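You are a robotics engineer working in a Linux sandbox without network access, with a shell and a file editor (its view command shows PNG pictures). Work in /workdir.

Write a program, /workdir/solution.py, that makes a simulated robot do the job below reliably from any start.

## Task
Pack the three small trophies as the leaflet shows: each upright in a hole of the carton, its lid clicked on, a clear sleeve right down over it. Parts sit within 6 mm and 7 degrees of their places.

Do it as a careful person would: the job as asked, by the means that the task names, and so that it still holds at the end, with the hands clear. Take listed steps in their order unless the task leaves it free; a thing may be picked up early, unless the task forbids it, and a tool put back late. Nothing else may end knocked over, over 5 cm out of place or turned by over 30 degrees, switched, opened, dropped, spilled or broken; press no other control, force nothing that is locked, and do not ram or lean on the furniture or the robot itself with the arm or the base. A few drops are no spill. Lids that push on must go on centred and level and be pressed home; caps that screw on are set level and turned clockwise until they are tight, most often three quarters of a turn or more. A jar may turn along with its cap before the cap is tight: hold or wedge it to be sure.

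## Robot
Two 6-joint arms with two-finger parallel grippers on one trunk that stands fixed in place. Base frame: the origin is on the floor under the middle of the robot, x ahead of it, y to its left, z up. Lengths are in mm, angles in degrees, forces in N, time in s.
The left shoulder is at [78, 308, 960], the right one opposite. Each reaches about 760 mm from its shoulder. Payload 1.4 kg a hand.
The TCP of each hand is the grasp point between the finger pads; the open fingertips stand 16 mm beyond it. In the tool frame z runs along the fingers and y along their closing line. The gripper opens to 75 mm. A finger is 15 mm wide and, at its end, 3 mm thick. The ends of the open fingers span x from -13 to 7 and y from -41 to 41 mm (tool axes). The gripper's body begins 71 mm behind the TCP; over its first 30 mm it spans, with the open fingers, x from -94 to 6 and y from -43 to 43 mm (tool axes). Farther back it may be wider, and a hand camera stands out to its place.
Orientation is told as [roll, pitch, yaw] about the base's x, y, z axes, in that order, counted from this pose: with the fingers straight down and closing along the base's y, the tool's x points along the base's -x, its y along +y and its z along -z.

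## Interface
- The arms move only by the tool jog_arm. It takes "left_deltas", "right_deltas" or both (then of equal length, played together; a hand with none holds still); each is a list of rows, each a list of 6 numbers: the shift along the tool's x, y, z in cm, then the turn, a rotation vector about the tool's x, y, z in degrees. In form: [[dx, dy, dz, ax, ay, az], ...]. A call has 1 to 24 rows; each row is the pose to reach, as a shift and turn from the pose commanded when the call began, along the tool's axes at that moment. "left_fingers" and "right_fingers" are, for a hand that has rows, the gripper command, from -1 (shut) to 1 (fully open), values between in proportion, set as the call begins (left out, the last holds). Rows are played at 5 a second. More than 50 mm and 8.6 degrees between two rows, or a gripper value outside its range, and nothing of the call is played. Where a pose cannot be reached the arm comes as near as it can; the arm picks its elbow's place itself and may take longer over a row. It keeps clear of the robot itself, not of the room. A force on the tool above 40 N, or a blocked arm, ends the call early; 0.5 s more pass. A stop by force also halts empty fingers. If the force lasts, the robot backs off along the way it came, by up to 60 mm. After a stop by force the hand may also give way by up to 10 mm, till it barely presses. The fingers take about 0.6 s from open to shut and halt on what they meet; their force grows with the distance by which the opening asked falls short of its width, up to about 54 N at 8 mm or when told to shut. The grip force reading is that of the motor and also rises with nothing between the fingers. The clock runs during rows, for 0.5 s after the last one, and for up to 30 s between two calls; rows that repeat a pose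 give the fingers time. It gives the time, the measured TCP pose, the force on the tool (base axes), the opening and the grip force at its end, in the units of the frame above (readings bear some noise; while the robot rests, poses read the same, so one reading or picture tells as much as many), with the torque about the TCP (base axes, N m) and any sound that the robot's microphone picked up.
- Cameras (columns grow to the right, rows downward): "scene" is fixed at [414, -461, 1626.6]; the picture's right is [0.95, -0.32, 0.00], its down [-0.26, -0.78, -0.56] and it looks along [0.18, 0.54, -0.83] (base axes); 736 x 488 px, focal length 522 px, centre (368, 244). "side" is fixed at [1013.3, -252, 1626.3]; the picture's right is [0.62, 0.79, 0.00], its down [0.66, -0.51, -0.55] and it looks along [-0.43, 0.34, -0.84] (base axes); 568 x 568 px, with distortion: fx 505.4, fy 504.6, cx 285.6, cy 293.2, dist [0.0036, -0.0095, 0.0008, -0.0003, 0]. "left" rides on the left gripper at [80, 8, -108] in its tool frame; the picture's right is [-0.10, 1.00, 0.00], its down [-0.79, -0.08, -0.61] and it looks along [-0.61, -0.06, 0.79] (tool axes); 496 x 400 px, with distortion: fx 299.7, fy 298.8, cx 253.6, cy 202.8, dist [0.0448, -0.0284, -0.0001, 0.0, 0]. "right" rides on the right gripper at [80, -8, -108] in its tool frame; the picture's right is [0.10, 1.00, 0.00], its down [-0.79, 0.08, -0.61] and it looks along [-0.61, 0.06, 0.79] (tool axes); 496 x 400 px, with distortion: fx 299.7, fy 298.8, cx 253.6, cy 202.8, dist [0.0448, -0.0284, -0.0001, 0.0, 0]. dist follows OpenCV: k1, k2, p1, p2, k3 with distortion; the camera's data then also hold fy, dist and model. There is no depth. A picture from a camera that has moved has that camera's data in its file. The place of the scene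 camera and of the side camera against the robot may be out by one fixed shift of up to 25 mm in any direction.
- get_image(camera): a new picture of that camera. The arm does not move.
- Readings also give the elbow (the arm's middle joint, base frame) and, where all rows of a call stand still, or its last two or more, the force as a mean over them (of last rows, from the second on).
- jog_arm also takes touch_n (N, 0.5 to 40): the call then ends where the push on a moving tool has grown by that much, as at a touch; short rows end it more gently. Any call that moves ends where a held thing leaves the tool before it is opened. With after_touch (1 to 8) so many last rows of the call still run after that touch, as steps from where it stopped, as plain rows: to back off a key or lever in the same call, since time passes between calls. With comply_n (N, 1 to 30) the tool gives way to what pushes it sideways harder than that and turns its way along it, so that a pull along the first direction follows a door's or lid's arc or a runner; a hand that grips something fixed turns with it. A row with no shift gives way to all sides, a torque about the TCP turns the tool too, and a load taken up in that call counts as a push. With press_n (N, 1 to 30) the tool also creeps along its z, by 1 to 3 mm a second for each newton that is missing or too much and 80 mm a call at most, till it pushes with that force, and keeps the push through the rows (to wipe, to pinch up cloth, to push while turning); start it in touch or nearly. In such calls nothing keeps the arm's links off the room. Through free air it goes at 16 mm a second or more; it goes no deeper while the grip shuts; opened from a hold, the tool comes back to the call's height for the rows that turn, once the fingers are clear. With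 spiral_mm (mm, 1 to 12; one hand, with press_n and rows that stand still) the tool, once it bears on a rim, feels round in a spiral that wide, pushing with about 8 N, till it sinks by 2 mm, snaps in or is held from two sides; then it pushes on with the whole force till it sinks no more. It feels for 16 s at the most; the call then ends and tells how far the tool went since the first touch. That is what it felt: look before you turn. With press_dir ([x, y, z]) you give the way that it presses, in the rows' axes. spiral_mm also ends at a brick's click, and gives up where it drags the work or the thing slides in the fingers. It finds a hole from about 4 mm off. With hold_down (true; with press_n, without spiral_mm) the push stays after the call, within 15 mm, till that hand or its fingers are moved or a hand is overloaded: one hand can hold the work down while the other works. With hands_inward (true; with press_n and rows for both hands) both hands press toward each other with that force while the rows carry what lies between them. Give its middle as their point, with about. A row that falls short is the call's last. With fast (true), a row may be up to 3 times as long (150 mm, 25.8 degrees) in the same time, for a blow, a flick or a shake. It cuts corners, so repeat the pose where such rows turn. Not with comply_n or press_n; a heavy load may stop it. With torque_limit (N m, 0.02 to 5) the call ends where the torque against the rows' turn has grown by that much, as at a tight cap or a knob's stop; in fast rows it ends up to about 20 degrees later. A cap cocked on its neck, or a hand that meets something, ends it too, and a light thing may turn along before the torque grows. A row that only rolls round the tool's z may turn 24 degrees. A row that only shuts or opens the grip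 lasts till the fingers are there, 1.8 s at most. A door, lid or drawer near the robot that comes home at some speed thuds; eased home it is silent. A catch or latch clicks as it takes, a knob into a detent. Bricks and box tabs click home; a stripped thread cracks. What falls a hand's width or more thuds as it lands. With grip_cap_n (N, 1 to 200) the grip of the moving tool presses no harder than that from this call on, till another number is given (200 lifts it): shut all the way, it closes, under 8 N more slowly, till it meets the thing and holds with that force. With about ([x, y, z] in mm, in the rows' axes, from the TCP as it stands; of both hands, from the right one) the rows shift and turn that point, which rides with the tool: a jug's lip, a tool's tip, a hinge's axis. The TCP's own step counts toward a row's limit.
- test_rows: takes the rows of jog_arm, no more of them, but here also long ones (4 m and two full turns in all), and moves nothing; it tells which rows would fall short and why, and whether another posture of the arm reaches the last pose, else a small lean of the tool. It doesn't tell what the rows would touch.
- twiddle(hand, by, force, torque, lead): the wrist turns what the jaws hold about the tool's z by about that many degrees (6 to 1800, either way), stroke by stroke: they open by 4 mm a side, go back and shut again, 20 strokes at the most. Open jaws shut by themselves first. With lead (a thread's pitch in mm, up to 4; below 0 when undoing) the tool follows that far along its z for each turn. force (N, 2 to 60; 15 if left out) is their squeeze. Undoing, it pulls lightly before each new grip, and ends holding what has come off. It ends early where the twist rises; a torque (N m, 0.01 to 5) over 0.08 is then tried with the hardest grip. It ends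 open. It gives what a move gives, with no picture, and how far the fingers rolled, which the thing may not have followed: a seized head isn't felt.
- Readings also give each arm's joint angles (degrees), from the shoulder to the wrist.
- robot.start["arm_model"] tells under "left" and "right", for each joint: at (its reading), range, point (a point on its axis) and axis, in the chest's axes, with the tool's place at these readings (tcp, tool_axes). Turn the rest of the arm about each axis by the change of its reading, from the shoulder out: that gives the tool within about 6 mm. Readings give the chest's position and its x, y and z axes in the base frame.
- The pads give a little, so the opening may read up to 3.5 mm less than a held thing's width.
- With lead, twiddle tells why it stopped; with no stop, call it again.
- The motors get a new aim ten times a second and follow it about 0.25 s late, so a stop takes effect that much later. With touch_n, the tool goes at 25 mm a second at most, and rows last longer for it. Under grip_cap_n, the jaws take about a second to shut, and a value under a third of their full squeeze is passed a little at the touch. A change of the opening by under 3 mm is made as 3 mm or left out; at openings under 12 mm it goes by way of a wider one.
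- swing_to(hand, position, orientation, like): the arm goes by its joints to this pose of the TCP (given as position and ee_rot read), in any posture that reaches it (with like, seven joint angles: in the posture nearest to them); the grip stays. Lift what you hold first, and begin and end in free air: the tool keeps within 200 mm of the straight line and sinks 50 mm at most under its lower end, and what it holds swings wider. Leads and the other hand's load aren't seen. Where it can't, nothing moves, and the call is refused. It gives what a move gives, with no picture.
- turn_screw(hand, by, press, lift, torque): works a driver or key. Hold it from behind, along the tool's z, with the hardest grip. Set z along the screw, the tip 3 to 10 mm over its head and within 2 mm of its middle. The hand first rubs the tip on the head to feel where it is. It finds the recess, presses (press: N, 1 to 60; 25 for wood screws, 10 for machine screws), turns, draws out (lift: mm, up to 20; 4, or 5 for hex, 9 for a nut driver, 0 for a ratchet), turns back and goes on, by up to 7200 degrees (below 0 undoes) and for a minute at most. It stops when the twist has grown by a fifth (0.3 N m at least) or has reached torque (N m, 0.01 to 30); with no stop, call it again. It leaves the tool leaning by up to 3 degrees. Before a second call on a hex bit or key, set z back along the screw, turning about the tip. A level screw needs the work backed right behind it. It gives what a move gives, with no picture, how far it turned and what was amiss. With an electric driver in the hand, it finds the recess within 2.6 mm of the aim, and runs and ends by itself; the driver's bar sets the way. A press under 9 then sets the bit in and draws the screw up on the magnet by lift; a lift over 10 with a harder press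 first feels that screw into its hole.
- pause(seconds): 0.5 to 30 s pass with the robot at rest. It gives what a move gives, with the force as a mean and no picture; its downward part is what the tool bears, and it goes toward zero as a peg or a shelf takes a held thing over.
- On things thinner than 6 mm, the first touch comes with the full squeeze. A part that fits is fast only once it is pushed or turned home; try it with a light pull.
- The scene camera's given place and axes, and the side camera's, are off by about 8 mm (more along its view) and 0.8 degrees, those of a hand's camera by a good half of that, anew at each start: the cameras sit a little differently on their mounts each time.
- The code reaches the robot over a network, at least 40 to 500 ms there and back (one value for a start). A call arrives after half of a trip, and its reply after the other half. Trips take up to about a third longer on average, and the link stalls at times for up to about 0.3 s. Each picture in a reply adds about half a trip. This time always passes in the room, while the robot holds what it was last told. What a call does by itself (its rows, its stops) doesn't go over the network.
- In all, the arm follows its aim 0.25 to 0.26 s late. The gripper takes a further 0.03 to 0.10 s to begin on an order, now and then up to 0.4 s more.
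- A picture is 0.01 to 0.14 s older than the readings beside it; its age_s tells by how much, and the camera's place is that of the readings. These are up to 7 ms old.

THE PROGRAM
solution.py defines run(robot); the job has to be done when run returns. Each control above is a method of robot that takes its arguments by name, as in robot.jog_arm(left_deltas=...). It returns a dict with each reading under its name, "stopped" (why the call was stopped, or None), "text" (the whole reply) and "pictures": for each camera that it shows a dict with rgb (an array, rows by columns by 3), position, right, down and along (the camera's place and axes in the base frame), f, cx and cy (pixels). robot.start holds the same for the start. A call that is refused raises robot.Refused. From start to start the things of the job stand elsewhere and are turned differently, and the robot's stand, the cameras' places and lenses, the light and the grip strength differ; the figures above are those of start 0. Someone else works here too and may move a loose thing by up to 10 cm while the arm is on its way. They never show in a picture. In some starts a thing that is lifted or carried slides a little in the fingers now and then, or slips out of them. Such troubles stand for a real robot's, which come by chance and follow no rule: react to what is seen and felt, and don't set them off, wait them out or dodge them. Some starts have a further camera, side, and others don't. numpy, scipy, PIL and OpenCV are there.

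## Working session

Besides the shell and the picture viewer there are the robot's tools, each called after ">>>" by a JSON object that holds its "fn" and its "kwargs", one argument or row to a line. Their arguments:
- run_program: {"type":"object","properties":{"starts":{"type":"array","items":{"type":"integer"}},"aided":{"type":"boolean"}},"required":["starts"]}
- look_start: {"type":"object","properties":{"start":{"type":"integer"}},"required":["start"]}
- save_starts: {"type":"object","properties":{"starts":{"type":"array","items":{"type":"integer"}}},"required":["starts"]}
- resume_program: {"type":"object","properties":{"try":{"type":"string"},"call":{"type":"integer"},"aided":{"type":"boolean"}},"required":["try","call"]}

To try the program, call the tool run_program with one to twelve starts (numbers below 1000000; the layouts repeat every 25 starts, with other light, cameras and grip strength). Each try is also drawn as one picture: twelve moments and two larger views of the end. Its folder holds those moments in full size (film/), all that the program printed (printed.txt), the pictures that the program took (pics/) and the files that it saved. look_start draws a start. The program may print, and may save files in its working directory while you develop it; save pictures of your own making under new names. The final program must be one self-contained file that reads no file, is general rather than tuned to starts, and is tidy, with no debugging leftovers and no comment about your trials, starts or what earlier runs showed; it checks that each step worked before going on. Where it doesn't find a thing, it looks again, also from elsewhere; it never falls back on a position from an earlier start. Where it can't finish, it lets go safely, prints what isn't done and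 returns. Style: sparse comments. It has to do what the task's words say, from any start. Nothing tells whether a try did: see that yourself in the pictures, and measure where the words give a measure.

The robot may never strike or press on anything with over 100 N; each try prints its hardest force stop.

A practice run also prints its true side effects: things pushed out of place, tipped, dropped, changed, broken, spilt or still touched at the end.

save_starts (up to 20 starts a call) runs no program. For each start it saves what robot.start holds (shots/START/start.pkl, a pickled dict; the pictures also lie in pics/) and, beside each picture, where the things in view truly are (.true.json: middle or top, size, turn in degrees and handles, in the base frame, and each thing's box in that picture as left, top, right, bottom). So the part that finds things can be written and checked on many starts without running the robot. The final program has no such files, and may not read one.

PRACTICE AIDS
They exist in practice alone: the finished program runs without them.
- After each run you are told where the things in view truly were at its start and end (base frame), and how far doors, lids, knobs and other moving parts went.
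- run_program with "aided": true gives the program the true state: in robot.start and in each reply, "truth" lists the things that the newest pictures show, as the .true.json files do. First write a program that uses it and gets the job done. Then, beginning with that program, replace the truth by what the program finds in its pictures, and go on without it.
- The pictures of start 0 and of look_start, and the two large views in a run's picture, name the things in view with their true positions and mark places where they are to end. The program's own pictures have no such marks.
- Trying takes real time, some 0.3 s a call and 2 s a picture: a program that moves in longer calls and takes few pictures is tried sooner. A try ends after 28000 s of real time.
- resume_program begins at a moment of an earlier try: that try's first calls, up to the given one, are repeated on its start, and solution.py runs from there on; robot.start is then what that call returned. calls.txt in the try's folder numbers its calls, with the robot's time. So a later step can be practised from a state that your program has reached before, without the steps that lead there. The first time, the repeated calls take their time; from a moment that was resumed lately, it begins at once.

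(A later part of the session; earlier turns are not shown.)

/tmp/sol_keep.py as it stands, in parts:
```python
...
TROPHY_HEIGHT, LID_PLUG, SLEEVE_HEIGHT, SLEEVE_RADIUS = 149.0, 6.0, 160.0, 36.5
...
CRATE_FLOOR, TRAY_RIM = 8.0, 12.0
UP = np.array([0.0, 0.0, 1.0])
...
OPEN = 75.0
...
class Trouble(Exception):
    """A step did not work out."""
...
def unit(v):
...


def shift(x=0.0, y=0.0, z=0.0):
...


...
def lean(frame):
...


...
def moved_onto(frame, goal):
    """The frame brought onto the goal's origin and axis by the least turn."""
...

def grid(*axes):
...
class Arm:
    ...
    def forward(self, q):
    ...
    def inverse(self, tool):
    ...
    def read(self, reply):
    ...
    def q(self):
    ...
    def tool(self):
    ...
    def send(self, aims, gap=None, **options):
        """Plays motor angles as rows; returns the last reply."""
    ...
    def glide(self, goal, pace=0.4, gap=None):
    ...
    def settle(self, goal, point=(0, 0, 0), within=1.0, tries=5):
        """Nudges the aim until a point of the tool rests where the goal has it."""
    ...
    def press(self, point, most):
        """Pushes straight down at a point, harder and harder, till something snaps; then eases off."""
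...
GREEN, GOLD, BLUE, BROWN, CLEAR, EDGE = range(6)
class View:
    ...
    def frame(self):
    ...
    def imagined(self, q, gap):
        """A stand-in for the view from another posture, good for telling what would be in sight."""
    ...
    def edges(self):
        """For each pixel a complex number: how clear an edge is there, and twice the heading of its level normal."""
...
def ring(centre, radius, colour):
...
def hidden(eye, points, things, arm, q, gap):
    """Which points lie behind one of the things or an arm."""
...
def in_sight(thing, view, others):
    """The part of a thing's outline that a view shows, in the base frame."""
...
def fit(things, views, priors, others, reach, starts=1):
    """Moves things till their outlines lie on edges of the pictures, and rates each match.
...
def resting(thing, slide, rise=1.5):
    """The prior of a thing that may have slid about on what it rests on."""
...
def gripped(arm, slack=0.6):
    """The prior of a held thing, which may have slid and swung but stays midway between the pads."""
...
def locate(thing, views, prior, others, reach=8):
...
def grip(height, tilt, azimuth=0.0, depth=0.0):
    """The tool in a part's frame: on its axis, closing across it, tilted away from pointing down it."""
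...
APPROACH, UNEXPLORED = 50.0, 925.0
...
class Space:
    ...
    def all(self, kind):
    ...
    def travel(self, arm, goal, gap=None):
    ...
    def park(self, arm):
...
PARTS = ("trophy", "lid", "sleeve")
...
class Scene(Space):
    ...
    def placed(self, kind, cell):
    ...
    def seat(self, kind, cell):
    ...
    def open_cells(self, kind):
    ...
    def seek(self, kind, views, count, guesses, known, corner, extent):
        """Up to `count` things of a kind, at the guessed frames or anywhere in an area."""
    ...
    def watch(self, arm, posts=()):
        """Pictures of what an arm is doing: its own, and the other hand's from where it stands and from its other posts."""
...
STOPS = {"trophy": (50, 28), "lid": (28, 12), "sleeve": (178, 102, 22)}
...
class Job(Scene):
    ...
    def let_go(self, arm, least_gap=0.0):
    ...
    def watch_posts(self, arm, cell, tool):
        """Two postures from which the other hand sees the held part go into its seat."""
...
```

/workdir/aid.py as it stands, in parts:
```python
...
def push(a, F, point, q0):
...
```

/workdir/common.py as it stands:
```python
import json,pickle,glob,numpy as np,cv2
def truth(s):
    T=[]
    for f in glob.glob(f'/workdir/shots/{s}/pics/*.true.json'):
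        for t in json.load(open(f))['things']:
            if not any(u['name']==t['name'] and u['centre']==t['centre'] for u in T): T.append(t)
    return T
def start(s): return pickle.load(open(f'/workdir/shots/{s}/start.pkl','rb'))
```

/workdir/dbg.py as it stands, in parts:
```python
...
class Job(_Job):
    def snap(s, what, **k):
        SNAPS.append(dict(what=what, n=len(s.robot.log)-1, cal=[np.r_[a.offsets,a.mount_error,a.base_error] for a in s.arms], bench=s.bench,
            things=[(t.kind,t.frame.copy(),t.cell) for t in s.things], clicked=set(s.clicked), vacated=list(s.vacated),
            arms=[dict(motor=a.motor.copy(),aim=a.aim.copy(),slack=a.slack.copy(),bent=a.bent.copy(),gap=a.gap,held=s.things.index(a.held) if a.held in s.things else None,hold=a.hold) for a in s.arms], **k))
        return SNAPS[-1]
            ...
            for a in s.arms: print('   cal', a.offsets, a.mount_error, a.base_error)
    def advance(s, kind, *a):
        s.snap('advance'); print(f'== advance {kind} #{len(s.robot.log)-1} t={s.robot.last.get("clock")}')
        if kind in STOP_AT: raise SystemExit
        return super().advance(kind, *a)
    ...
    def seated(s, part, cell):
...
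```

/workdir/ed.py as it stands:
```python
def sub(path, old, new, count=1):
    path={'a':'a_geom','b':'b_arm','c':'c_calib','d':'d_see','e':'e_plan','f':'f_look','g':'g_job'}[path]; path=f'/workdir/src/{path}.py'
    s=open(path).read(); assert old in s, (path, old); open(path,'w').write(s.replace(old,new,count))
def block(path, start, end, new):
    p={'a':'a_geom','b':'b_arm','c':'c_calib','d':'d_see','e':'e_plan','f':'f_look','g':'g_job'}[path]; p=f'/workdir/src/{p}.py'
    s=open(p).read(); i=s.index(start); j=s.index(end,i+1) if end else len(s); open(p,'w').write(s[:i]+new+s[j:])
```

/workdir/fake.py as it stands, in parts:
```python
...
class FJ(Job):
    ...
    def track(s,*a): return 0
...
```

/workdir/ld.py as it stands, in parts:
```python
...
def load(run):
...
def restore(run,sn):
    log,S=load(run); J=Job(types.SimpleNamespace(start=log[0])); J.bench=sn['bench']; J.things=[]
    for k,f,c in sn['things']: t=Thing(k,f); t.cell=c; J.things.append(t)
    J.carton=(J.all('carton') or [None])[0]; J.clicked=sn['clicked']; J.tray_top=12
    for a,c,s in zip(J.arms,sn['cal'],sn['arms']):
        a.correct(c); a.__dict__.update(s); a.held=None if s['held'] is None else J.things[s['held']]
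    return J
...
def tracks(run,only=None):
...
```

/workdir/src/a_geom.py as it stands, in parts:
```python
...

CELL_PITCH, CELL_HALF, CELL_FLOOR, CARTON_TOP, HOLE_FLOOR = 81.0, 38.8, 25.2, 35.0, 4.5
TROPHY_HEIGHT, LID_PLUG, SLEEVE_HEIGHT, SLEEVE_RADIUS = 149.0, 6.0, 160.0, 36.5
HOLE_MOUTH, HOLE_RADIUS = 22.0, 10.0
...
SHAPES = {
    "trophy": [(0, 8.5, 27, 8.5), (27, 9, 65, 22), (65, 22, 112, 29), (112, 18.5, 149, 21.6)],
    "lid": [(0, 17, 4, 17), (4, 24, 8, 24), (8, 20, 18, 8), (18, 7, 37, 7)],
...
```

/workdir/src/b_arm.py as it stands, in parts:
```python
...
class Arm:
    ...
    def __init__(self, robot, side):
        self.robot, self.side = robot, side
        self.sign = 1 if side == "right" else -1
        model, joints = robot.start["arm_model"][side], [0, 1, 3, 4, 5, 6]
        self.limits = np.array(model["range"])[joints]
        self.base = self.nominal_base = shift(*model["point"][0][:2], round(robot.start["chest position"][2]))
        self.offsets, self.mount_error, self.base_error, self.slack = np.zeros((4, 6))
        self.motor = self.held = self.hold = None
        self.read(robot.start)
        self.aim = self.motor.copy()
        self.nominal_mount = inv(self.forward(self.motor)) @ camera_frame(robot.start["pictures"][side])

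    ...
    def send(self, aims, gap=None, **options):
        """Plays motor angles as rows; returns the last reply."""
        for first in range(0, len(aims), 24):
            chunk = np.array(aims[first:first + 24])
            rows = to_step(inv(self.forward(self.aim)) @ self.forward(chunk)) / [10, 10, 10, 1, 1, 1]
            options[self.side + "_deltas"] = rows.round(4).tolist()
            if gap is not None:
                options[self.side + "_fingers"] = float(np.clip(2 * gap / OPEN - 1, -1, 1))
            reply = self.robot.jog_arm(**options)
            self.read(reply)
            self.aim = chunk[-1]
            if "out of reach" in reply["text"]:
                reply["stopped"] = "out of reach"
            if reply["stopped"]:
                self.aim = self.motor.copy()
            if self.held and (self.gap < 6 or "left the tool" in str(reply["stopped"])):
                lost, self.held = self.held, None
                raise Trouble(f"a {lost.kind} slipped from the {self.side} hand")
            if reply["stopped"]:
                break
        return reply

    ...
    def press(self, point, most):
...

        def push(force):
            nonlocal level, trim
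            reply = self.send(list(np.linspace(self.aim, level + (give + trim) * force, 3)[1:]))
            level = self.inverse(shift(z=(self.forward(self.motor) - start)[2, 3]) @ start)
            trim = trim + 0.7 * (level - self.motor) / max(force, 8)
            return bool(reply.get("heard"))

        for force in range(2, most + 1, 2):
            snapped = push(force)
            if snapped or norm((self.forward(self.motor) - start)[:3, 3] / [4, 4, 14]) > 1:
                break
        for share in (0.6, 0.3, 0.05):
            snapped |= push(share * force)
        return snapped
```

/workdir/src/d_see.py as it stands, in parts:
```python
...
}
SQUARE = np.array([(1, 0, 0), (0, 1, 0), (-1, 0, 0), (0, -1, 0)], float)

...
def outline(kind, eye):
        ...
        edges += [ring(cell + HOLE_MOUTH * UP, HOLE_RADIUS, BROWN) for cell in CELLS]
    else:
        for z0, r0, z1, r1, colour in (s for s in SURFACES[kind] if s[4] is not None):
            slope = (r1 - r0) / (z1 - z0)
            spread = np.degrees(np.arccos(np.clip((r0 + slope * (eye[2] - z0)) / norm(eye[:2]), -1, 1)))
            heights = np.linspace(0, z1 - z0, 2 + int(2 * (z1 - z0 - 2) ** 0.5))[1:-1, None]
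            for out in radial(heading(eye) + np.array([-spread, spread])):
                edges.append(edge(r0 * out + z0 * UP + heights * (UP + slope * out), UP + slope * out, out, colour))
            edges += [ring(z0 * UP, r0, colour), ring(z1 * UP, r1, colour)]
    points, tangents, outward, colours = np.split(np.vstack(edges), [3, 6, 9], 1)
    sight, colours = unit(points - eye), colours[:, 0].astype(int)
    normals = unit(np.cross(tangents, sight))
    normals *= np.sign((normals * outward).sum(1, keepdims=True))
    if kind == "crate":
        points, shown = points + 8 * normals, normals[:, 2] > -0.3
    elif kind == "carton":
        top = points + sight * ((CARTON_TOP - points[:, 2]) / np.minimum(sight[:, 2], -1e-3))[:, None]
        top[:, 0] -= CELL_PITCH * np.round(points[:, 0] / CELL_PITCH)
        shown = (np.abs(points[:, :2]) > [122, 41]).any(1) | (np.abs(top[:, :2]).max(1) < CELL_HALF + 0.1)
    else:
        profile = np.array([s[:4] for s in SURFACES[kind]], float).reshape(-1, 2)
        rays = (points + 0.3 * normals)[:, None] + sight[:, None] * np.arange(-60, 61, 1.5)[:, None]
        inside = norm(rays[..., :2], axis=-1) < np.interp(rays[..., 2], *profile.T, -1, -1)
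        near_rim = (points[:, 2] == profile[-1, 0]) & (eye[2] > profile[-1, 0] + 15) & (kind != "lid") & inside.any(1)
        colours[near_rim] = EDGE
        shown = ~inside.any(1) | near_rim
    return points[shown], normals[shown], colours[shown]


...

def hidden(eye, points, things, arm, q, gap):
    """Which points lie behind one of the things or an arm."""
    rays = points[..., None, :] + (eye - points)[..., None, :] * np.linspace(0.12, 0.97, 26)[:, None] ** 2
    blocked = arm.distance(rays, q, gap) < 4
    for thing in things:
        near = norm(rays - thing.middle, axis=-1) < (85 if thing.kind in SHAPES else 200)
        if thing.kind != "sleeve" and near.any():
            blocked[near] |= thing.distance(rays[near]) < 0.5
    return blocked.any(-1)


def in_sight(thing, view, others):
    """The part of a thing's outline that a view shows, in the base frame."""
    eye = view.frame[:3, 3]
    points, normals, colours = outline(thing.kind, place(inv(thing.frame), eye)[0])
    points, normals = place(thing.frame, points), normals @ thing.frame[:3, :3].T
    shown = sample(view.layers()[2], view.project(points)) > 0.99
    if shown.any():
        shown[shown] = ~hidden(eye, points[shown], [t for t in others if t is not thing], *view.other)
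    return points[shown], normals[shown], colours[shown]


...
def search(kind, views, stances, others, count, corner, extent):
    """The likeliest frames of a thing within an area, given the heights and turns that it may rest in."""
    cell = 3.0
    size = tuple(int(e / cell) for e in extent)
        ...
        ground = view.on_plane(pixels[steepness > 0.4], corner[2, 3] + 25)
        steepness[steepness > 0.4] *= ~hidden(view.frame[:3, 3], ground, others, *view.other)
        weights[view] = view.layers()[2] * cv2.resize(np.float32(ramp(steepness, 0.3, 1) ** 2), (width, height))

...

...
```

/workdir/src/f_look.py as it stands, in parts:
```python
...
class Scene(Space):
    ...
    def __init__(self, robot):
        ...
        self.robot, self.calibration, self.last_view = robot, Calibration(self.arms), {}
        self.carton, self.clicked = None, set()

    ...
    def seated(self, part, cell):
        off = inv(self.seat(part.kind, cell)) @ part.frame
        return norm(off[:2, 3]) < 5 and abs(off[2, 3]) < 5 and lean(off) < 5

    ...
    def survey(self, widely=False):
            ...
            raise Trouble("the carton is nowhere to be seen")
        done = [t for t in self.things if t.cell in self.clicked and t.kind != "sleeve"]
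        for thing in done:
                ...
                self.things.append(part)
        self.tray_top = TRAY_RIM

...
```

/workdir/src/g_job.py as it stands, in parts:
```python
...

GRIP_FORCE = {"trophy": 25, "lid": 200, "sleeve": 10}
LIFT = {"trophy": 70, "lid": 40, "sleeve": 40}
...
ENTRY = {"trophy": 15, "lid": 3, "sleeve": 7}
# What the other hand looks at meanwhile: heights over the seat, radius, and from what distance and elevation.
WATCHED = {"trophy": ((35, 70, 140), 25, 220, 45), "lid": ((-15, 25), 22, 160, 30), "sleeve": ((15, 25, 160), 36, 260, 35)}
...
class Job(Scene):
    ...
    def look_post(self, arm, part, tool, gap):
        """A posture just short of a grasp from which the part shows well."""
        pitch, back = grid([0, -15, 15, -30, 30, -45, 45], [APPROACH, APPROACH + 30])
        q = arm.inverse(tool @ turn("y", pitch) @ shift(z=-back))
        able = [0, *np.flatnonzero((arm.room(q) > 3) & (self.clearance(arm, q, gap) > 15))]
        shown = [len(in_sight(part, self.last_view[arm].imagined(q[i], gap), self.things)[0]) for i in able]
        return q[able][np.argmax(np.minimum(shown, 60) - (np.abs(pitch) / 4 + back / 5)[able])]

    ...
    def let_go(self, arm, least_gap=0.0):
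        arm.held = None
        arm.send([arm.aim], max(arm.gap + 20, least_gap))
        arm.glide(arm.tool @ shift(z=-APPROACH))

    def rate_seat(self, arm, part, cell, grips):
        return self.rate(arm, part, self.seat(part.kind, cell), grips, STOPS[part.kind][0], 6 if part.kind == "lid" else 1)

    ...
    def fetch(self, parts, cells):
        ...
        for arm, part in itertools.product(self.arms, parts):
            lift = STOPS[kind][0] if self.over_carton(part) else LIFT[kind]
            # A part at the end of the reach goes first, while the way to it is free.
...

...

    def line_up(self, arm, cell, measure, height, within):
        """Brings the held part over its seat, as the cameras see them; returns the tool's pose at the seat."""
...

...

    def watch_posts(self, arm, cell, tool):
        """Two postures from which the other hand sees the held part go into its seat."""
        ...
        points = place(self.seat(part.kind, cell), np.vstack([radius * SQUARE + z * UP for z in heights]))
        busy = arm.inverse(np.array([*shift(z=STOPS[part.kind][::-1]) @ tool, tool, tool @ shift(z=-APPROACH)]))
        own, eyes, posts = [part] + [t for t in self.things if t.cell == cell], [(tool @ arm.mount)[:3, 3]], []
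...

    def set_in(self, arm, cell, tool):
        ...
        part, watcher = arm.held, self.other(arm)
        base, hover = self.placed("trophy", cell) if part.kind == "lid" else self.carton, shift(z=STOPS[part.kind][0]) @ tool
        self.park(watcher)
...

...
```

View /tmp/o.png

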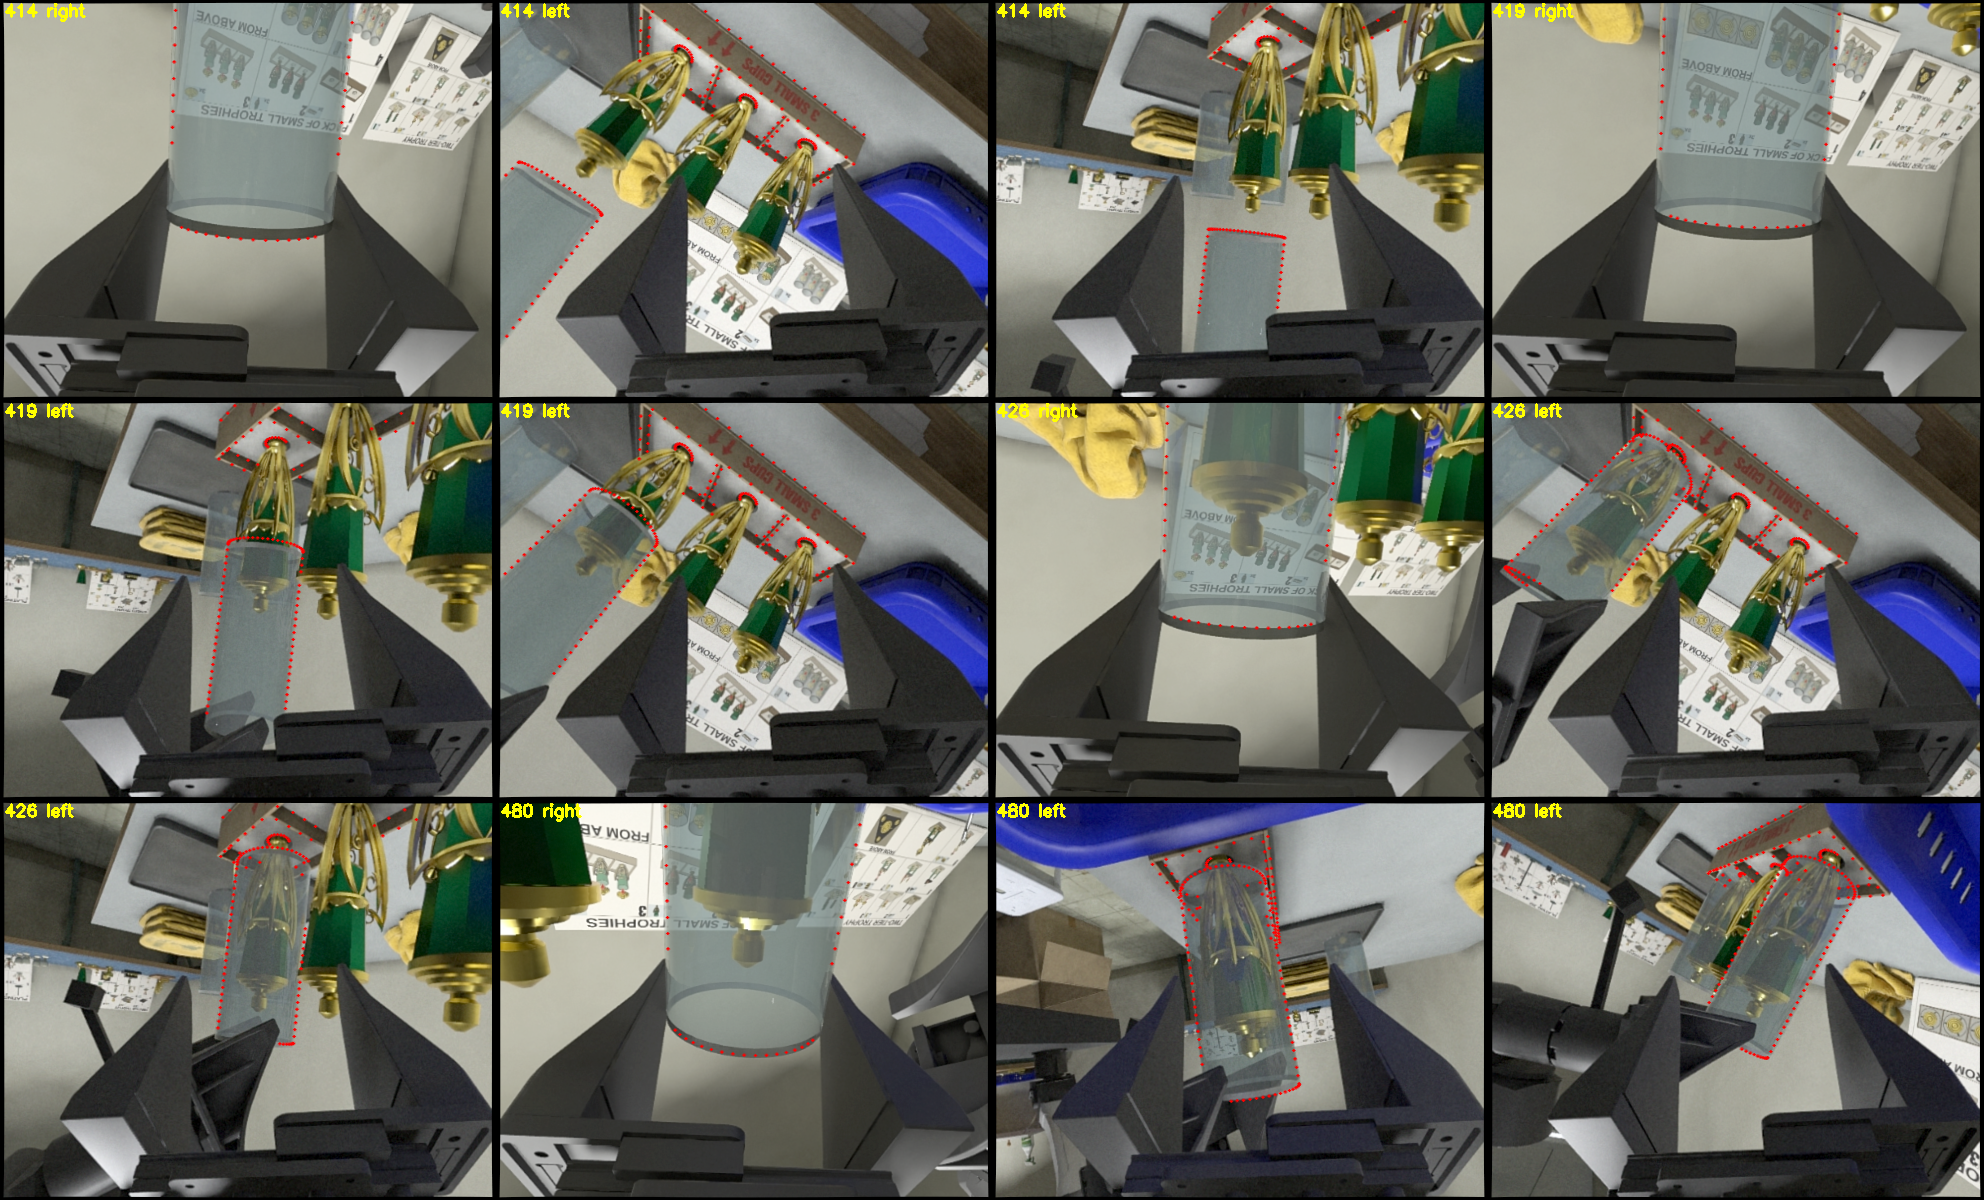

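```bash
cd /workdir && cat > /tmp/e1.py <<'E'
from ed import *
sub('d','''            edges += [ring(z0 * UP, r0, colour), ring(z1 * UP, r1, colour)]
''','''            edges += [ring(z0 * UP, r0, colour), ring(z1 * UP, r1, colour)]
            if kind == "sleeve":
                # Its rims are narrow bands that show through it; from afar only their outer edges count.
                edges[-2:] = [ring(z * UP, r0, EDGE) for z in (z0, z1)]
                edges += [ring(z * UP, r0, EDGE) for z in (z0 + 3, z1 - 3) if norm(eye - z * UP) < NEAR]
''')
sub('d','''        near_rim = (points[:, 2] == profile[-1, 0]) & (eye[2] > profile[-1, 0] + 15) & (kind != "lid") & inside.any(1)
        colours[near_rim] = EDGE
        shown = ~inside.any(1) | near_rim
''','''        near_rim = (points[:, 2] == profile[-1, 0]) & (eye[2] > profile[-1, 0] + 15) & (kind != "lid") & inside.any(1)
        colours[near_rim] = EDGE
        shown = ~inside.any(1) | near_rim | (kind == "sleeve") & (norm(eye - points * UP, axis=1) < NEAR)
''')
sub('d','SQUARE = np','NEAR = 250\nSQUARE = np')
E
PYTHONPATH=. python3 /tmp/e1.py; cat > t3.py <<'E'
exec(open('ld.py').read())
for run in ['021_start0','021_start13','021_start2']:
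  for sn,J,V,T in tracks(run,[s['n'] for s in load(run)[1] if s['what']=='track' and s['things'][s['which'][0]][0]=='sleeve']):
    b=[t.frame for t in T]; out=f'{run[9:]} {sn["n"]}'
    for NEAR in (0,200,300):
        for t,f in zip(T,b): t.frame=f
        for t,p in zip(T,sn['priors']): locate(t,V,p,J.things)
        fit(T,V,sn['priors'],J.things,4)
        h=inv(T[0].frame)@V[0].arm.forward(V[0].bent+V[0].arm.offsets)
        out+=f' | m{T[0].match:.2f} e{T[0].evidence:.1f} {h[:3,3].round(1)} {lean(h):.1f}'
    print(out)
E
python3 t3.py
```

```text
0 396 | m0.33 e1.7 [  5.6 -40.  186.6] 135.1 | m0.28 e1.6 [  5.8 -42.7 184.3] 135.0 | m0.28 e1.6 [  5.8 -42.7 184.3] 135.0
0 409 | m0.61 e5.1 [  0.8  -2.5 149.4] 119.6 | m0.48 e4.4 [  0.7  -2.7 150.1] 119.4 | m0.43 e5.2 [  1.1  -2.8 150.1] 119.3
0 414 | m0.59 e5.0 [  0.9  -2.8 149.2] 119.6 | m0.49 e4.6 [  0.8  -2.9 150. ] 119.5 | m0.41 e4.8 [  0.9  -3.4 149.9] 119.2
0 419 | m0.57 e5.4 [  1.   -4.1 149.2] 119.8 | m0.45 e4.4 [  1.1  -4.1 149.8] 119.8 | m0.37 e4.1 [  1.   -4.2 149.8] 119.7
0 426 | m0.49 e4.7 [  0.8  -6.  152.5] 120.0 | m0.43 e4.6 [  0.8  -6.7 153. ] 119.8 | m0.37 e3.9 [  0.9  -6.5 153. ] 120.0
0 441 | m0.53 e5.2 [  6.2 -51.3 174.5] 120.1 | m0.41 e4.2 [  5.9 -50.2 174.8] 120.6 | m0.34 e3.7 [  6.  -50.6 174.6] 120.3
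0 444 | m0.37 e2.0 [  4.2 -38.8 183.9] 134.8 | m0.26 e1.3 [  4.5 -42.2 181.7] 134.7 | m0.26 e1.3 [  4.5 -42.2 181.7] 134.7
0 457 | m0.56 e4.4 [  0.8  -7.1 147.1] 105.2 | m0.41 e3.5 [  0.9  -7.3 147.4] 105.2 | m0.38 e4.1 [  1.   -7.7 147.1] 105.0
0 466 | m0.57 e5.3 [  1.   -8.4 146.6] 105.0 | m0.46 e4.6 [  1.   -8.2 147.1] 105.2 | m0.37 e4.0 [  1.   -8.5 146.9] 105.2
0 472 | m0.41 e3.7 [  1.1  -8.6 146.7] 104.6 | m0.44 e4.8 [  1.1  -8.2 147.1] 104.9 | m0.39 e4.8 [  1.2  -8.2 147.1] 104.9
0 480 | m0.52 e5.3 [  1.2  -8.2 147. ] 104.9 | m0.45 e5.0 [  1.1  -8.  147.2] 105.0 | m0.38 e5.0 [  1.2  -8.1 147.2] 104.9
0 493 | m0.51 e5.0 [  7.1 -58.4 158. ] 104.5 | m0.45 e4.9 [  6.8 -57.4 159.1] 104.9 | m0.38 e4.7 [  6.6 -56.7 159.5] 105.2
13 357 | m0.31 e1.5 [  2.4 -28.9 193.7] 145.4 | m0.36 e2.5 [  3.  -31.5 191.5] 145.2 | m0.30 e1.9 [  3.1 -32.3 192. ] 145.3
13 368 | m0.44 e4.0 [  0.9  -5.2 152.3] 145.0 | m0.43 e4.1 [  0.7  -6.1 149.8] 144.6 | m0.39 e4.8 [  0.6  -6.  149.7] 144.8
13 373 | m0.55 e5.9 [  0.9  -5.6 152.6] 145.1 | m0.52 e5.9 [  0.8  -6.2 151.7] 144.4 | m0.39 e4.6 [  0.6  -5.6 151.5] 144.7
13 380 | m0.27 e1.8 [  0.5  -5.5 150. ] 150.3 | m0.24 e1.5 [  0.2  -5.4 146.6] 148.1 | m0.29 e2.8 [  0.3  -5.9 151.3] 148.7
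13 394 | m0.10 e-0.8 [  1.1 -32.2 192.2] 145.5 | m0.11 e-0.6 [  1.  -33.2 189.6] 145.1 | m0.08 e-1.4 [  1.2 -33.3 189.6] 145.1
13 423 | m0.18 e0.3 [ -6.2 -25.2 195.1] 150.6 | m0.13 e-0.2 [ -6.3 -24.6 194.5] 150.2 | m0.11 e-0.5 [ -6.3 -24.7 194.5] 150.2
2 405 | m0.49 e3.1 [-32.7 -18.3 186.7] 135.0 | m0.40 e2.9 [-31.6 -17.7 186.9] 135.1 | m0.40 e2.9 [-31.6 -17.7 186.9] 135.1
2 418 | m0.52 e5.5 [ -6.8  -3.6 148.5] 134.8 | m0.54 e6.4 [ -6.6  -3.7 148.2] 134.6 | m0.51 e6.6 [ -6.8  -3.8 148.2] 134.7
2 423 | m0.63 e7.1 [ -7.3  -3.8 148.4] 134.5 | m0.57 e6.9 [ -6.9  -3.7 148.2] 134.4 | m0.48 e6.4 [ -7.1  -3.9 148.2] 134.5
2 430 | m0.53 e5.9 [ -6.9  -3.4 148.2] 134.5 | m0.46 e5.3 [ -6.2  -3.1 149.8] 134.7 | m0.45 e5.4 [ -6.3  -3.1 149.9] 134.7
2 443 | m0.53 e6.0 [-39.5 -19.7 182. ] 134.7 | m0.43 e4.9 [-39.2 -20.1 182.4] 134.7 | m0.44 e5.3 [-39.3 -20.1 182.4] 134.7
2 446 | m0.46 e2.8 [-35.2 -26.8 181.2] 130.3 | m0.34 e2.2 [-34.9 -26.5 181.5] 130.4 | m0.34 e2.2 [-34.9 -26.5 181.5] 130.4
2 459 | m0.44 e3.3 [ -5.3  -3.8 148.1] 129.5 | m0.35 e2.7 [ -4.3  -3.1 148.1] 130.1 | m0.35 e3.2 [ -4.7  -3.3 148.1] 130.1
2 465 | m0.48 e4.5 [ -5.3  -3.9 148. ] 129.7 | m0.39 e3.7 [ -4.8  -3.5 148. ] 129.9 | m0.38 e3.9 [ -5.2  -4.2 148. ] 129.5
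2 471 | m0.45 e4.1 [ -5.4  -3.9 148. ] 130.0 | m0.35 e3.1 [ -5.2  -3.7 148.3] 130.0 | m0.31 e2.9 [ -5.   -3.5 148.3] 130.0
2 480 | m0.34 e2.6 [ -5.2  -3.8 151.5] 130.4 | m0.39 e3.8 [ -5.5  -3.9 148.1] 130.1 | m0.35 e3.8 [ -5.2  -3.7 148.1] 130.1
2 497 | m0.34 e3.1 [-32.9 -25.8 178.9] 130.4 | m0.32 e3.1 [-33.4 -25.2 179.1] 130.4 | m0.32 e3.2 [-33.5 -25.3 179.1] 130.3
2 500 | m0.33 e1.7 [-24.4 -42.  178.7] 130.2 | m0.34 e2.3 [-23.3 -40.6 179. ] 130.3 | m0.34 e2.3 [-23.3 -40.6 179. ] 130.3
2 514 | m0.60 e5.2 [ -3.7  -4.8 152. ] 114.9 | m0.46 e4.3 [ -3.5  -4.4 152.5] 115.1 | m0.43 e4.6 [ -3.9  -4.7 152.4] 114.9
2 520 | m0.61 e5.8 [ -3.5  -4.7 152. ] 114.4 | m0.46 e4.6 [ -3.6  -4.6 152.5] 114.6 | m0.40 e4.1 [ -3.5  -4.7 152.5] 115.0
2 546 | m0.36 e2.6 [ -3.4  -4.5 150.5] 104.0 | m0.33 e2.6 [ -3.6  -4.7 147. ] 104.0 | m0.29 e2.6 [ -3.6  -4.9 146.9] 103.8
2 552 | m0.42 e3.4 [ -3.5  -5.1 149.3] 104.0 | m0.38 e3.3 [ -3.2  -4.  147.3] 104.2 | m0.30 e2.8 [ -3.3  -4.5 147. ] 103.9
2 557 | m0.45 e3.8 [ -3.8  -6.  148.9] 103.5 | m0.39 e3.5 [ -3.1  -4.  147.3] 104.0 | m0.27 e2.4 [ -3.6  -4.5 150.8] 103.9
```

```bash
cd /workdir && cat > /tmp/e1.py <<'E'
from ed import *
block('d','            if kind == "sleeve":\n                # Its rims','    points, tangents, outward, colours = np.split','')
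sub('d',' | (kind == "sleeve") & (norm(eye - points * UP, axis=1) < NEAR)','')
sub('d','NEAR = 250\n','')
sub('d','''def hidden(eye, points, things, arm, q, gap):''','''def hidden(eye, points, things, arm, q, gap):''')
sub('d','''        if thing.kind != "sleeve" and near.any():''','''        if near.any():''')
sub('d','''[t for t in others if t is not thing], *view.other)
    return points''','''[t for t in others if t is not thing and (t.kind != "sleeve" or thing.kind == "carton")], *view.other)
    return points''')
sub('d','''~hidden(view.frame[:3, 3], ground, others, *view.other)''','''~hidden(view.frame[:3, 3], ground, [t for t in others if t.kind != "sleeve"], *view.other)''')
E
PYTHONPATH=. python3 /tmp/e1.py; cat > t3.py <<'E'
exec(open('ld.py').read())
for run in ['021_start0','021_start13','021_start2']:
  for sn,J,V,T in tracks(run,[s['n'] for s in load(run)[1] if s['what']=='track' and len(s['which'])>1 and s['things'][s['which'][0]][0]=='sleeve']):
    b=[t.frame for t in T]; out=f'{run[9:]} {sn["n"]}'
    lid=min(J.all('lid'),key=lambda l:norm((l.frame-T[0].frame)[:2,3])); T=T+[lid]; P=sn['priors']+[resting(lid,4)]; l0=lid.frame
    for t,p in zip(T,P): locate(t,V,p,J.things)
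    fit(T,V,P,J.things,4)
    o=inv(J.seat('sleeve',lid.cell))
    print(out,' '.join(f'| {t.kind} m{t.match:.2f} n{t.seen} e{t.evidence:.1f}' for t in T), T[1].frame[:3,3].round(1),(T[1].frame-sn['after'][1])[:3,3].round(1),'lid',(o@lid.frame)[:3,3].round(1),'sl',(o@T[0].frame)[:3,3].round(1))
E
python3 t3.py
```

```text
0 409 | sleeve m0.62 n127 e5.3 | carton m0.67 n170 e5.8 | lid m0.50 n177 e4.6 [545.9  46.8 744.6] [-0.  -0.  -0.1] lid [ -0.3   3.6 121.3] sl [  4.   -5.1 175.9]
0 414 | sleeve m0.61 n128 e5.2 | carton m0.70 n172 e6.2 | lid m0.51 n177 e4.6 [546.3  47.  744.8] [0. 0. 0.] lid [ -0.2   3.6 121.4] sl [  0.8   0.5 176. ]
0 419 | sleeve m0.45 n169 e3.9 | carton m0.63 n173 e5.4 | lid m0.13 n175 e-0.4 [547.   46.4 745. ] [-0. -0. -0.] lid [ -0.7   3.3 121.6] sl [ 0.6  1.8 96.5]
0 426 | sleeve m0.52 n198 e5.2 | carton m0.60 n158 e4.8 | lid m0.11 n263 e-0.8 [547.6  47.  744.3] [-0.2 -0.3 -0.1] lid [  0.8   1.7 121.3] sl [ 2.2  0.5 22. ]
0 441 | sleeve m0.54 n188 e5.3 | carton m0.67 n130 e5.2 | lid m0.12 n239 e-0.7 [547.   47.1 743.9] [ 0.  -0.1 -0.1] lid [  0.9   4.2 121.6] sl [-0.5  1.5 -1.2]
0 457 | sleeve m0.62 n114 e5.0 | carton m0.56 n154 e4.3 | lid m0.44 n191 e3.9 [547.4  45.9 743.1] [ 0.1 -0.3 -0.2] lid [ -2.5   1.5 122.5] sl [ -2.2  -0.4 176. ]
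0 466 | sleeve m0.60 n156 e5.7 | carton m0.58 n162 e4.6 | lid m0.16 n189 e-0.0 [547.7  44.4 742.7] [ 0.  -0.1 -0.2] lid [ -2.9   1.5 123.1] sl [-1.1 -1.4 99.4]
0 472 | sleeve m0.48 n207 e4.8 | carton m0.48 n125 e3.0 | lid m0.12 n262 e-0.7 [547.8  44.3 742.9] [ 0.4 -0.9 -0.5] lid [  0.2  -0.7 122.9] sl [ 2.7 -3.5 17.7]
0 480 | sleeve m0.59 n210 e6.3 | carton m0.53 n128 e3.5 | lid m0.12 n267 e-0.7 [547.6  44.6 743.4] [ 0.2 -0.3 -0.4] lid [ -1.5   2.  122.6] sl [-0.4  0.6 21.5]
0 493 | sleeve m0.50 n197 e4.9 | carton m0.51 n94 e2.8 | lid m0.12 n282 e-0.7 [548.3  43.  743.1] [ 0.9 -1.9 -0.7] lid [ -3.2   2.2 123.3] sl [-2.  -0.  -3.9]
13 368 | sleeve m0.46 n183 e4.2 | carton m0.58 n193 e5.0 | lid m0.48 n186 e4.3 [382.8   1.  736.6] [-0.1 -0.1 -0. ] lid [ -1.3  -0.5 123.7] sl [ -0.5  -2.2 176.2]
13 373 | sleeve m0.58 n219 e6.4 | carton m0.57 n178 e4.7 | lid m0.13 n230 e-0.5 [383.8   1.  736.8] [-0.2 -0.3 -0.1] lid [ -1.   -0.1 123.6] sl [ 0.8 -4.1 99.9]
13 380 | sleeve m0.48 n244 e5.2 | carton m0.58 n188 e4.9 | lid m0.12 n235 e-0.6 [384.8   1.6 736.7] [-1.1 -0.1 -0.3] lid [ -0.4   0.1 123.4] sl [-0.2 -0.5 21.2]
13 394 | sleeve m0.10 n256 e-0.8 | carton m0.56 n196 e4.8 | lid m0.04 n273 e-2.0 [377.9  -4.8 737.6] [-8.  -6.5  0.6] lid [ -9.7  11.4 123.6] sl [-7.2 11.3  0.9]
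2 418 | sleeve m0.56 n214 e6.0 | carton m0.65 n120 e4.7 | lid m0.52 n175 e4.8 [445.7 315.2 748.4] [ 0.  -0.1 -0. ] lid [ -1.9   1.1 121.6] sl [ -0.5  -2.9 175.9]
2 423 | sleeve m0.53 n217 e5.6 | carton m0.65 n124 e4.8 | lid m0.10 n211 e-0.9 [445.8 315.2 748.7] [-0.4 -0.1 -0.1] lid [ -1.2  -0.1 121. ] sl [ -1.   -4.9 101.3]
2 430 | sleeve m0.58 n236 e6.5 | carton m0.55 n135 e3.8 | lid m0.10 n229 e-0.9 [445.9 315.2 748.3] [-0.3 -0.4 -0.1] lid [ -0.5   0.4 121.7] sl [-1.2 -2.2 21.4]
2 443 | sleeve m0.55 n250 e6.4 | carton m0.63 n114 e4.3 | lid m0.13 n260 e-0.5 [446.1 316.  747.8] [-0.1 -0.1  0. ] lid [ -0.4   0.2 121.8] sl [ 1.4 -0.6 -1. ]
2 459 | sleeve m0.46 n124 e3.5 | carton m0.75 n180 e7.1 | lid m0.51 n185 e4.8 [445.3 315.3 748.1] [0. 0. 0.] lid [ -0.2   1.  121.7] sl [ -2.   -1.  177.2]
2 465 | sleeve m0.42 n183 e3.6 | carton m0.66 n166 e5.7 | lid m0.12 n210 e-0.5 [445.6 315.6 748. ] [-0.5  0.3 -0.2] lid [ -0.1   0.7 121.8] sl [-1.8 -1.2 97.8]
2 471 | sleeve m0.49 n188 e4.7 | carton m0.63 n158 e5.2 | lid m0.09 n233 e-1.1 [445.5 315.6 748.3] [-0.  -0.1 -0. ] lid [  0.7  -0.5 122.1] sl [ 1.4 -3.1 24.8]
2 480 | sleeve m0.49 n193 e4.7 | carton m0.74 n157 e6.5 | lid m0.08 n224 e-1.2 [445.4 315.4 748.4] [ 0.1 -0.   0.1] lid [ -0.2   0.9 121.9] sl [-0.1 -1.7 22.3]
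2 497 | sleeve m0.35 n263 e3.3 | carton m0.73 n134 e5.9 | lid m0.12 n240 e-0.7 [445.6 315.1 748.8] [-0.1 -0.1 -0.1] lid [ -1.3  -0.2 121.9] sl [-2.  -1.2 -1.3]
2 514 | sleeve m0.67 n135 e6.0 | carton m0.67 n138 e5.2 | lid m0.48 n184 e4.3 [445.8 315.9 749.2] [ 0.  -0.1  0. ] lid [  1.1   2.5 121.4] sl [  2.9  -3.  172.7]
2 520 | sleeve m0.46 n161 e3.9 | carton m0.67 n143 e5.4 | lid m0.10 n183 e-0.9 [445.9 316.2 748.4] [ 0.  -0.1  0.1] lid [  1.    2.8 121.7] sl [-1.9  2.7 98.6]
2 546 | sleeve m0.33 n155 e2.3 | carton m0.48 n105 e2.7 | lid m0.15 n172 e-0.1 [445.8 315.6 747.7] [ 0.   0.9 -0.6] lid [  7.8  -6.4 126.5] sl [-25.5 -23.6 184.7]
2 552 | sleeve m0.26 n156 e1.4 | carton m0.49 n108 e2.8 | lid m0.05 n172 e-1.5 [446.2 316.2 748.1] [0.1 0.  0.1] lid [  1.2  -3.9 121.9] sl [ -1.2  -6.  177.5]
2 557 | sleeve m0.15 n168 e-0.0 | carton m0.49 n111 e2.9 | lid m0.04 n165 e-1.6 [446.2 317.8 747.8] [ 0.1  1.6 -0.2] lid [  0.3  -6.6 122.6] sl [ -7.7 -13.8 171.4]
```

```bash
cd /workdir && cat > /tmp/e1.py <<'E'
from ed import *
sub('a','81.0, 38.8, 25.2, 35.0, 4.5','81.0, 38.8, 25.2, 35.0, 3.0')
sub('a','149.0, 6.0, 160.0','149.0, 4.0, 160.0')
sub('a','(27, 9, 65, 22), (65, 22, 112, 29)','(27, 9, 65, 22), (65, 22, 112, 31)')
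sub('b','''        self.motor = self.held = self.hold = None
''','''        self.motor = self.held = self.hold = None
        self.snapped = False
''')
sub('b','''            self.aim = chunk[-1]
''','''            self.aim = chunk[-1]
            self.snapped |= (reply.get("heard") or "thud") != "thud"
''')
block('b','        def push(force):',None,'''        def push(force):
            nonlocal level, trim
            self.send(list(np.linspace(self.aim, level + (give + trim) * force, 3)[1:]))
            level = self.inverse(shift(z=(self.forward(self.motor) - start)[2, 3]) @ start)
            trim = trim + 0.7 * (level - self.motor) / max(force, 8)

        for force in range(2, most + 1, 2):
            push(force)
            if self.snapped or norm((self.forward(self.motor) - start)[:3, 3] / [4, 4, 14]) > 1:
                break
        for share in (0.6, 0.3, 0.05):
            push(share * force)

    def release(self, gap):
        """Opens the fingers; an order that changes little may be left out, and then it is given from a firmer grip."""
        thing, shut, self.held = self.held, self.gap, None
        for force in (20, 25, 30):
            self.send([self.aim] * 2, gap)
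            if self.gap > min(shut + 1.5, OPEN - 1):
                return
            self.send([self.aim], 0, grip_cap_n=force)
        self.held = thing
        raise Trouble(f"the {self.side} hand does not open")


''')
block('g','GRIP_FORCE =','# What the other hand looks','''GRIP_FORCE = {"trophy": 25, "lid": 200, "sleeve": 16}
LIFT = {"trophy": 70, "lid": 40, "sleeve": 40}
# Heights over its seat: where a part arrives, and where it passes the hole's mouth, the cup's rim, the ribs or the cell's walls.
HOVER = {"trophy": 52, "lid": 26, "sleeve": 178}
NARROWS = {"trophy": [(29, 14)], "lid": [(10, 1)], "sleeve": [(98, 80), (18, 3)]}
''')
sub('g','''pitch, back = grid([0, -15, 15, -30, 30, -45, 45], [APPROACH, APPROACH + 30])''','''pitch, back = grid([0, -15, 15, -30, 30, -45, 45, -60, 60], [APPROACH, APPROACH + 30])''')
sub('g','''        shown = [len(in_sight(part, self.last_view[arm].imagined(q[i], gap), self.things)[0]) for i in able]
''','''        views = [self.last_view[arm].imagined(q[i], gap) for i in able]
        shown = [len(in_sight(part, view, self.things)[0]) * norm(np.cross(unit(view.frame[:3, 3] - part.middle), part.frame[:3, 2])) for view in views]
''')
sub('g','''        arm.held = None
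        arm.send([arm.aim], max(arm.gap + 20, least_gap))
''','''        arm.release(max(arm.gap + 20, least_gap))
''')
sub('g','STOPS[part.kind][0], 6 if','HOVER[part.kind], 6 if')
sub('g','lift = STOPS[kind][0] if','lift = HOVER[kind] if')
block('g','    def line_up(','    def watch_posts','''    def bearer(self, kind, cell):
        return self.placed("trophy", cell) if kind == "lid" else self.carton

    def line_up(self, arm, cell, posts, height, within):
        """Brings the held part over its seat, as the cameras see them; returns the tool's pose at the seat."""
        part, lid = arm.held, self.placed("lid", cell)
        below = [self.bearer(part.kind, cell)] + [lid] * (height == HOVER["sleeve"])
        for _ in range(6):
            surprise = self.track(self.watch(arm, posts), [part, *below], [gripped(arm), *(resting(thing, 4) for thing in below)])
            seat = self.seat(part.kind, cell)
            if part.kind == "sleeve" and height > SLEEVE_HEIGHT / 2:
                # Till it is over the ribs, a sleeve follows the trophy's lean.
                seat = shift(*0.7 * (lid.frame - seat)[:2, 3]) @ seat
            goal, off = moved_onto(part.frame, seat) @ inv(arm.hold), inv(seat) @ part.frame
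            if norm(off[:2, 3]) > 5 or lean(off) > 2:
                arm.glide(shift(z=height) @ goal)
            arm.settle(shift(z=height) @ goal, arm.hold[:3, 3], 0.7 * within)
            if surprise < 5 and norm(off[:2, 3]) < 3 * within and lean(off) < 2 * within:
                return goal
        raise Trouble(f"the {part.kind} will not line up")

    def creep(self, arm, goal, top, bottom):
        """Lowers the held part in small steps; tells whether it got down."""
        for height in np.repeat(np.arange(top - 3, bottom - 1, -3), 2):
            arm.settle(shift(z=height) @ goal, arm.hold[:3, 3], 1.2, 1)
            if (arm.held.frame - goal @ arm.hold)[2, 3] > height + 4.5:
                return False
        if arm.held.kind == "lid":
            arm.press(arm.held.frame[:3, 3], 22)
            return arm.snapped
        return True

    def lower(self, arm, cell, posts):
        part, arm.snapped = arm.held, False
        goal = self.line_up(arm, cell, posts, HOVER[part.kind], 2.5)
        for top, bottom in NARROWS[part.kind]:
            for _ in range(3):
                arm.glide(shift(z=top) @ goal)
                goal = self.line_up(arm, cell, posts, top, 1.5)
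                if self.creep(arm, goal, top, bottom):
                    break
            else:
                raise Trouble(f"the {part.kind} does not go home")
        if part.kind != "lid":
            arm.glide(shift(z=-1.5) @ goal, 0.2)
            if (part.frame - goal @ arm.hold)[2, 3] > 5:
                raise Trouble(f"the {part.kind} does not go right down")

''')
sub('g','shift(z=STOPS[part.kind][::-1]) @ tool, tool,','shift(z=HOVER[part.kind] * np.array([0.2, 0, 0.5, 1])) @ tool,')
block('g','        base, hover = self.placed(','    def advance','''        base, hover = self.bearer(part.kind, cell), shift(z=HOVER[part.kind]) @ tool
        self.park(watcher)
        self.travel(arm, arm.inverse(hover))
        posts = self.watch_posts(arm, cell, tool)
        if posts:
            self.travel(watcher, posts[0], OPEN)
        try:
            self.lower(arm, cell, posts)
        except Trouble:
            arm.glide(shift(z=max(hover[2, 3] - arm.tool[2, 3], 5)) @ arm.tool)
            raise
        part.frame = moved_onto(part.frame, self.seat(part.kind, cell))
        self.let_go(arm)
        part.cell = cell
        self.track(self.watch(arm, posts), [part, base], [resting(part, 1.5, 5), resting(base, 3)])
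        if not self.seated(part, cell):
            part.cell = None
            raise Trouble(f"the {part.kind} did not stay in its place")

''')
sub('f','self.carton, self.clicked = None, set()','self.carton = None')
sub('f','abs(off[2, 3]) < 5 and','-8 < off[2, 3] < 5 and')
block('f','        done = [t for t in self.things if t.cell in self.clicked','        self.tray_top = TRAY_RIM','''        earlier = [t for t in self.things if t not in held]
        for part in (t for t in earlier if t.cell is not None):
            part.frame = cartons[0].frame @ inv(self.carton.frame) @ part.frame
        capped = [t for t in earlier if t.cell is not None and t.kind != "sleeve" and self.placed("lid", t.cell)]
        self.carton, self.things = cartons[0], known + cartons + held + capped
        for kind in PARTS:
            cells, former = self.open_cells(kind), [t for t in earlier if t.kind == kind and t not in capped]
            guesses = [self.seat(kind, cell) for cell in cells] + [t.frame for t in former if t.cell is None]
            for part in self.seek(kind, views, 3 - len(self.all(kind)), guesses, self.things, *area):
                part.cell = next((cell for cell in cells if kind != "lid" and self.seated(part, cell)), None)
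                self.things.append(part)
            # What was out of sight this time is taken to be where it was last seen.
            for part in former:
                if part.evidence > 1 and len(self.all(kind)) < 3 and all(norm(t.middle - part.middle) > 30 for t in self.all(kind)):
                    self.things.append(part)
''')
E
PYTHONPATH=. python3 /tmp/e1.py; sed -i 's/ clicked=set(s.clicked),//' dbg.py; sed -i "s/J.clicked=sn\['clicked'\]; //" ld.py; grep -n "clicked\|STOPS" src/*.py *.py | grep -v solution; cat aid.py; python3 fake.py "[0]"
```

```text
src/a_geom.py:1:"""Packs three small trophies: each upright in a hole of the carton, its lid clicked on, a sleeve over it.
CAL = pickle.load(open('/workdir/cal2.pkl','rb'))
def setup(rb, s):
    A = [Arm(rb,'left'), Arm(rb,'right')]
    for a,(o,m) in zip(A, CAL[s]): a.offsets, a.mount_error = o, m
    W = Space(A); W.rb = rb; W.d = np.array({13:(-8.4,2,-7.5),3:(-6.5,0,-11),24:(-17,3.5,-7)}[s],float); sync(W); return W, A[0], A[1]
KIND = {'three-cell carton':'carton','small crate':'crate','small trophy':'trophy','small lid':'lid','clear sleeve':'sleeve'}
def sync(W):
    for t in W.rb.last['truth']:
        k = KIND.get(t['name'])
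        if not k: continue
        c = np.array(t['centre']) + W.d
        old = [u for u in W.all(k) if norm(along(u.frame,t['size'][2]/2)-c) < (40 if k in SHAPES else 200)]
        f = shift(*c) @ turn('z', t['yaw'] + ((188 if t['centre'][1]>380 else 172) if k=='trophy' else 0)) @ turn('y', t['tilt']) @ shift(z=-t['size'][2]/2)
        if k=='trophy' and t['tilt']>70: f = shift(z=-5.5) @ f
        if old: old[0].frame = f
        else: W.things.append(Thing(k, f))
    W.carton = W.all('carton')[0]; W.crate = W.all('crate')[0]; W.table = W.carton.frame[2,3]
def show(W, *kinds):
    print('TRUTH', [(KIND[t['name']][:2], *[int(v) for v in t['centre']], int(t['yaw']), t['tilt']) for t in W.rb.last['truth'] if KIND.get(t['name']) in kinds and (t['centre'][2] > 772 or 'carton' in t['name'])])
def at(p, pitch, yaw=0): return shift(*p) @ grip(0, pitch, yaw)
def go(W, a, T, gap=None, back=35, skip=()):
    q = a.inverse(T); c = W.clearance(a, q[None], gap, skip=skip)[0]
    print('go', q, 'room', a.room(q), 'clear', c)
    if c < -3: raise Trouble('goal collides')
    W.travel(a, a.inverse(T @ shift(z=-back)), gap); a.glide(T); a.settle(T); print('  err', to_step(inv(T) @ a.tool))
def G(rows): return grip(rows[:,0], rows[:,1], 0, rows[:,2])
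def push(a, F, point, q0):
    ax, at_ = a.axes(a.q); return q0 + np.degrees((ax * np.cross((point - at_) / 1000, F)).sum(1) / [80,80,80,10,10,10])
def seat(W, a, th, goal, lift):
    T = goal @ turn('z', np.arange(0, 360, 5)) @ inv(a.hold); q = a.inverse(T)
    sc = np.minimum(np.minimum(a.room(q), a.room(a.inverse(shift(z=lift) @ T))), 30) + np.minimum(W.clearance(a, q, APPROACH_GAP[th.kind], (None, None), [th]), 30) - abs(q[:,4]-90)*.1 - abs(q[:,5])*.05
    return T[sc.argmax()]
def resume(rb, run):
    print(list(rb.start)); log = pickle.load(open(f'/workdir/runs/{run}/log.pkl','rb')); now = rb.start; rb.start = rb.last = log[0]
    W, L, R = setup(rb, int(run.split('start')[1])); rb.last = now; rb.log = log
    for a in W.arms: a.read(now); a.aim = a.motor.copy()
    return W, L, R
0  tL^-55>0 !the trophy will not line up.>0 !the trophy will not line up. FAIL too much went wrong 261s 4
```

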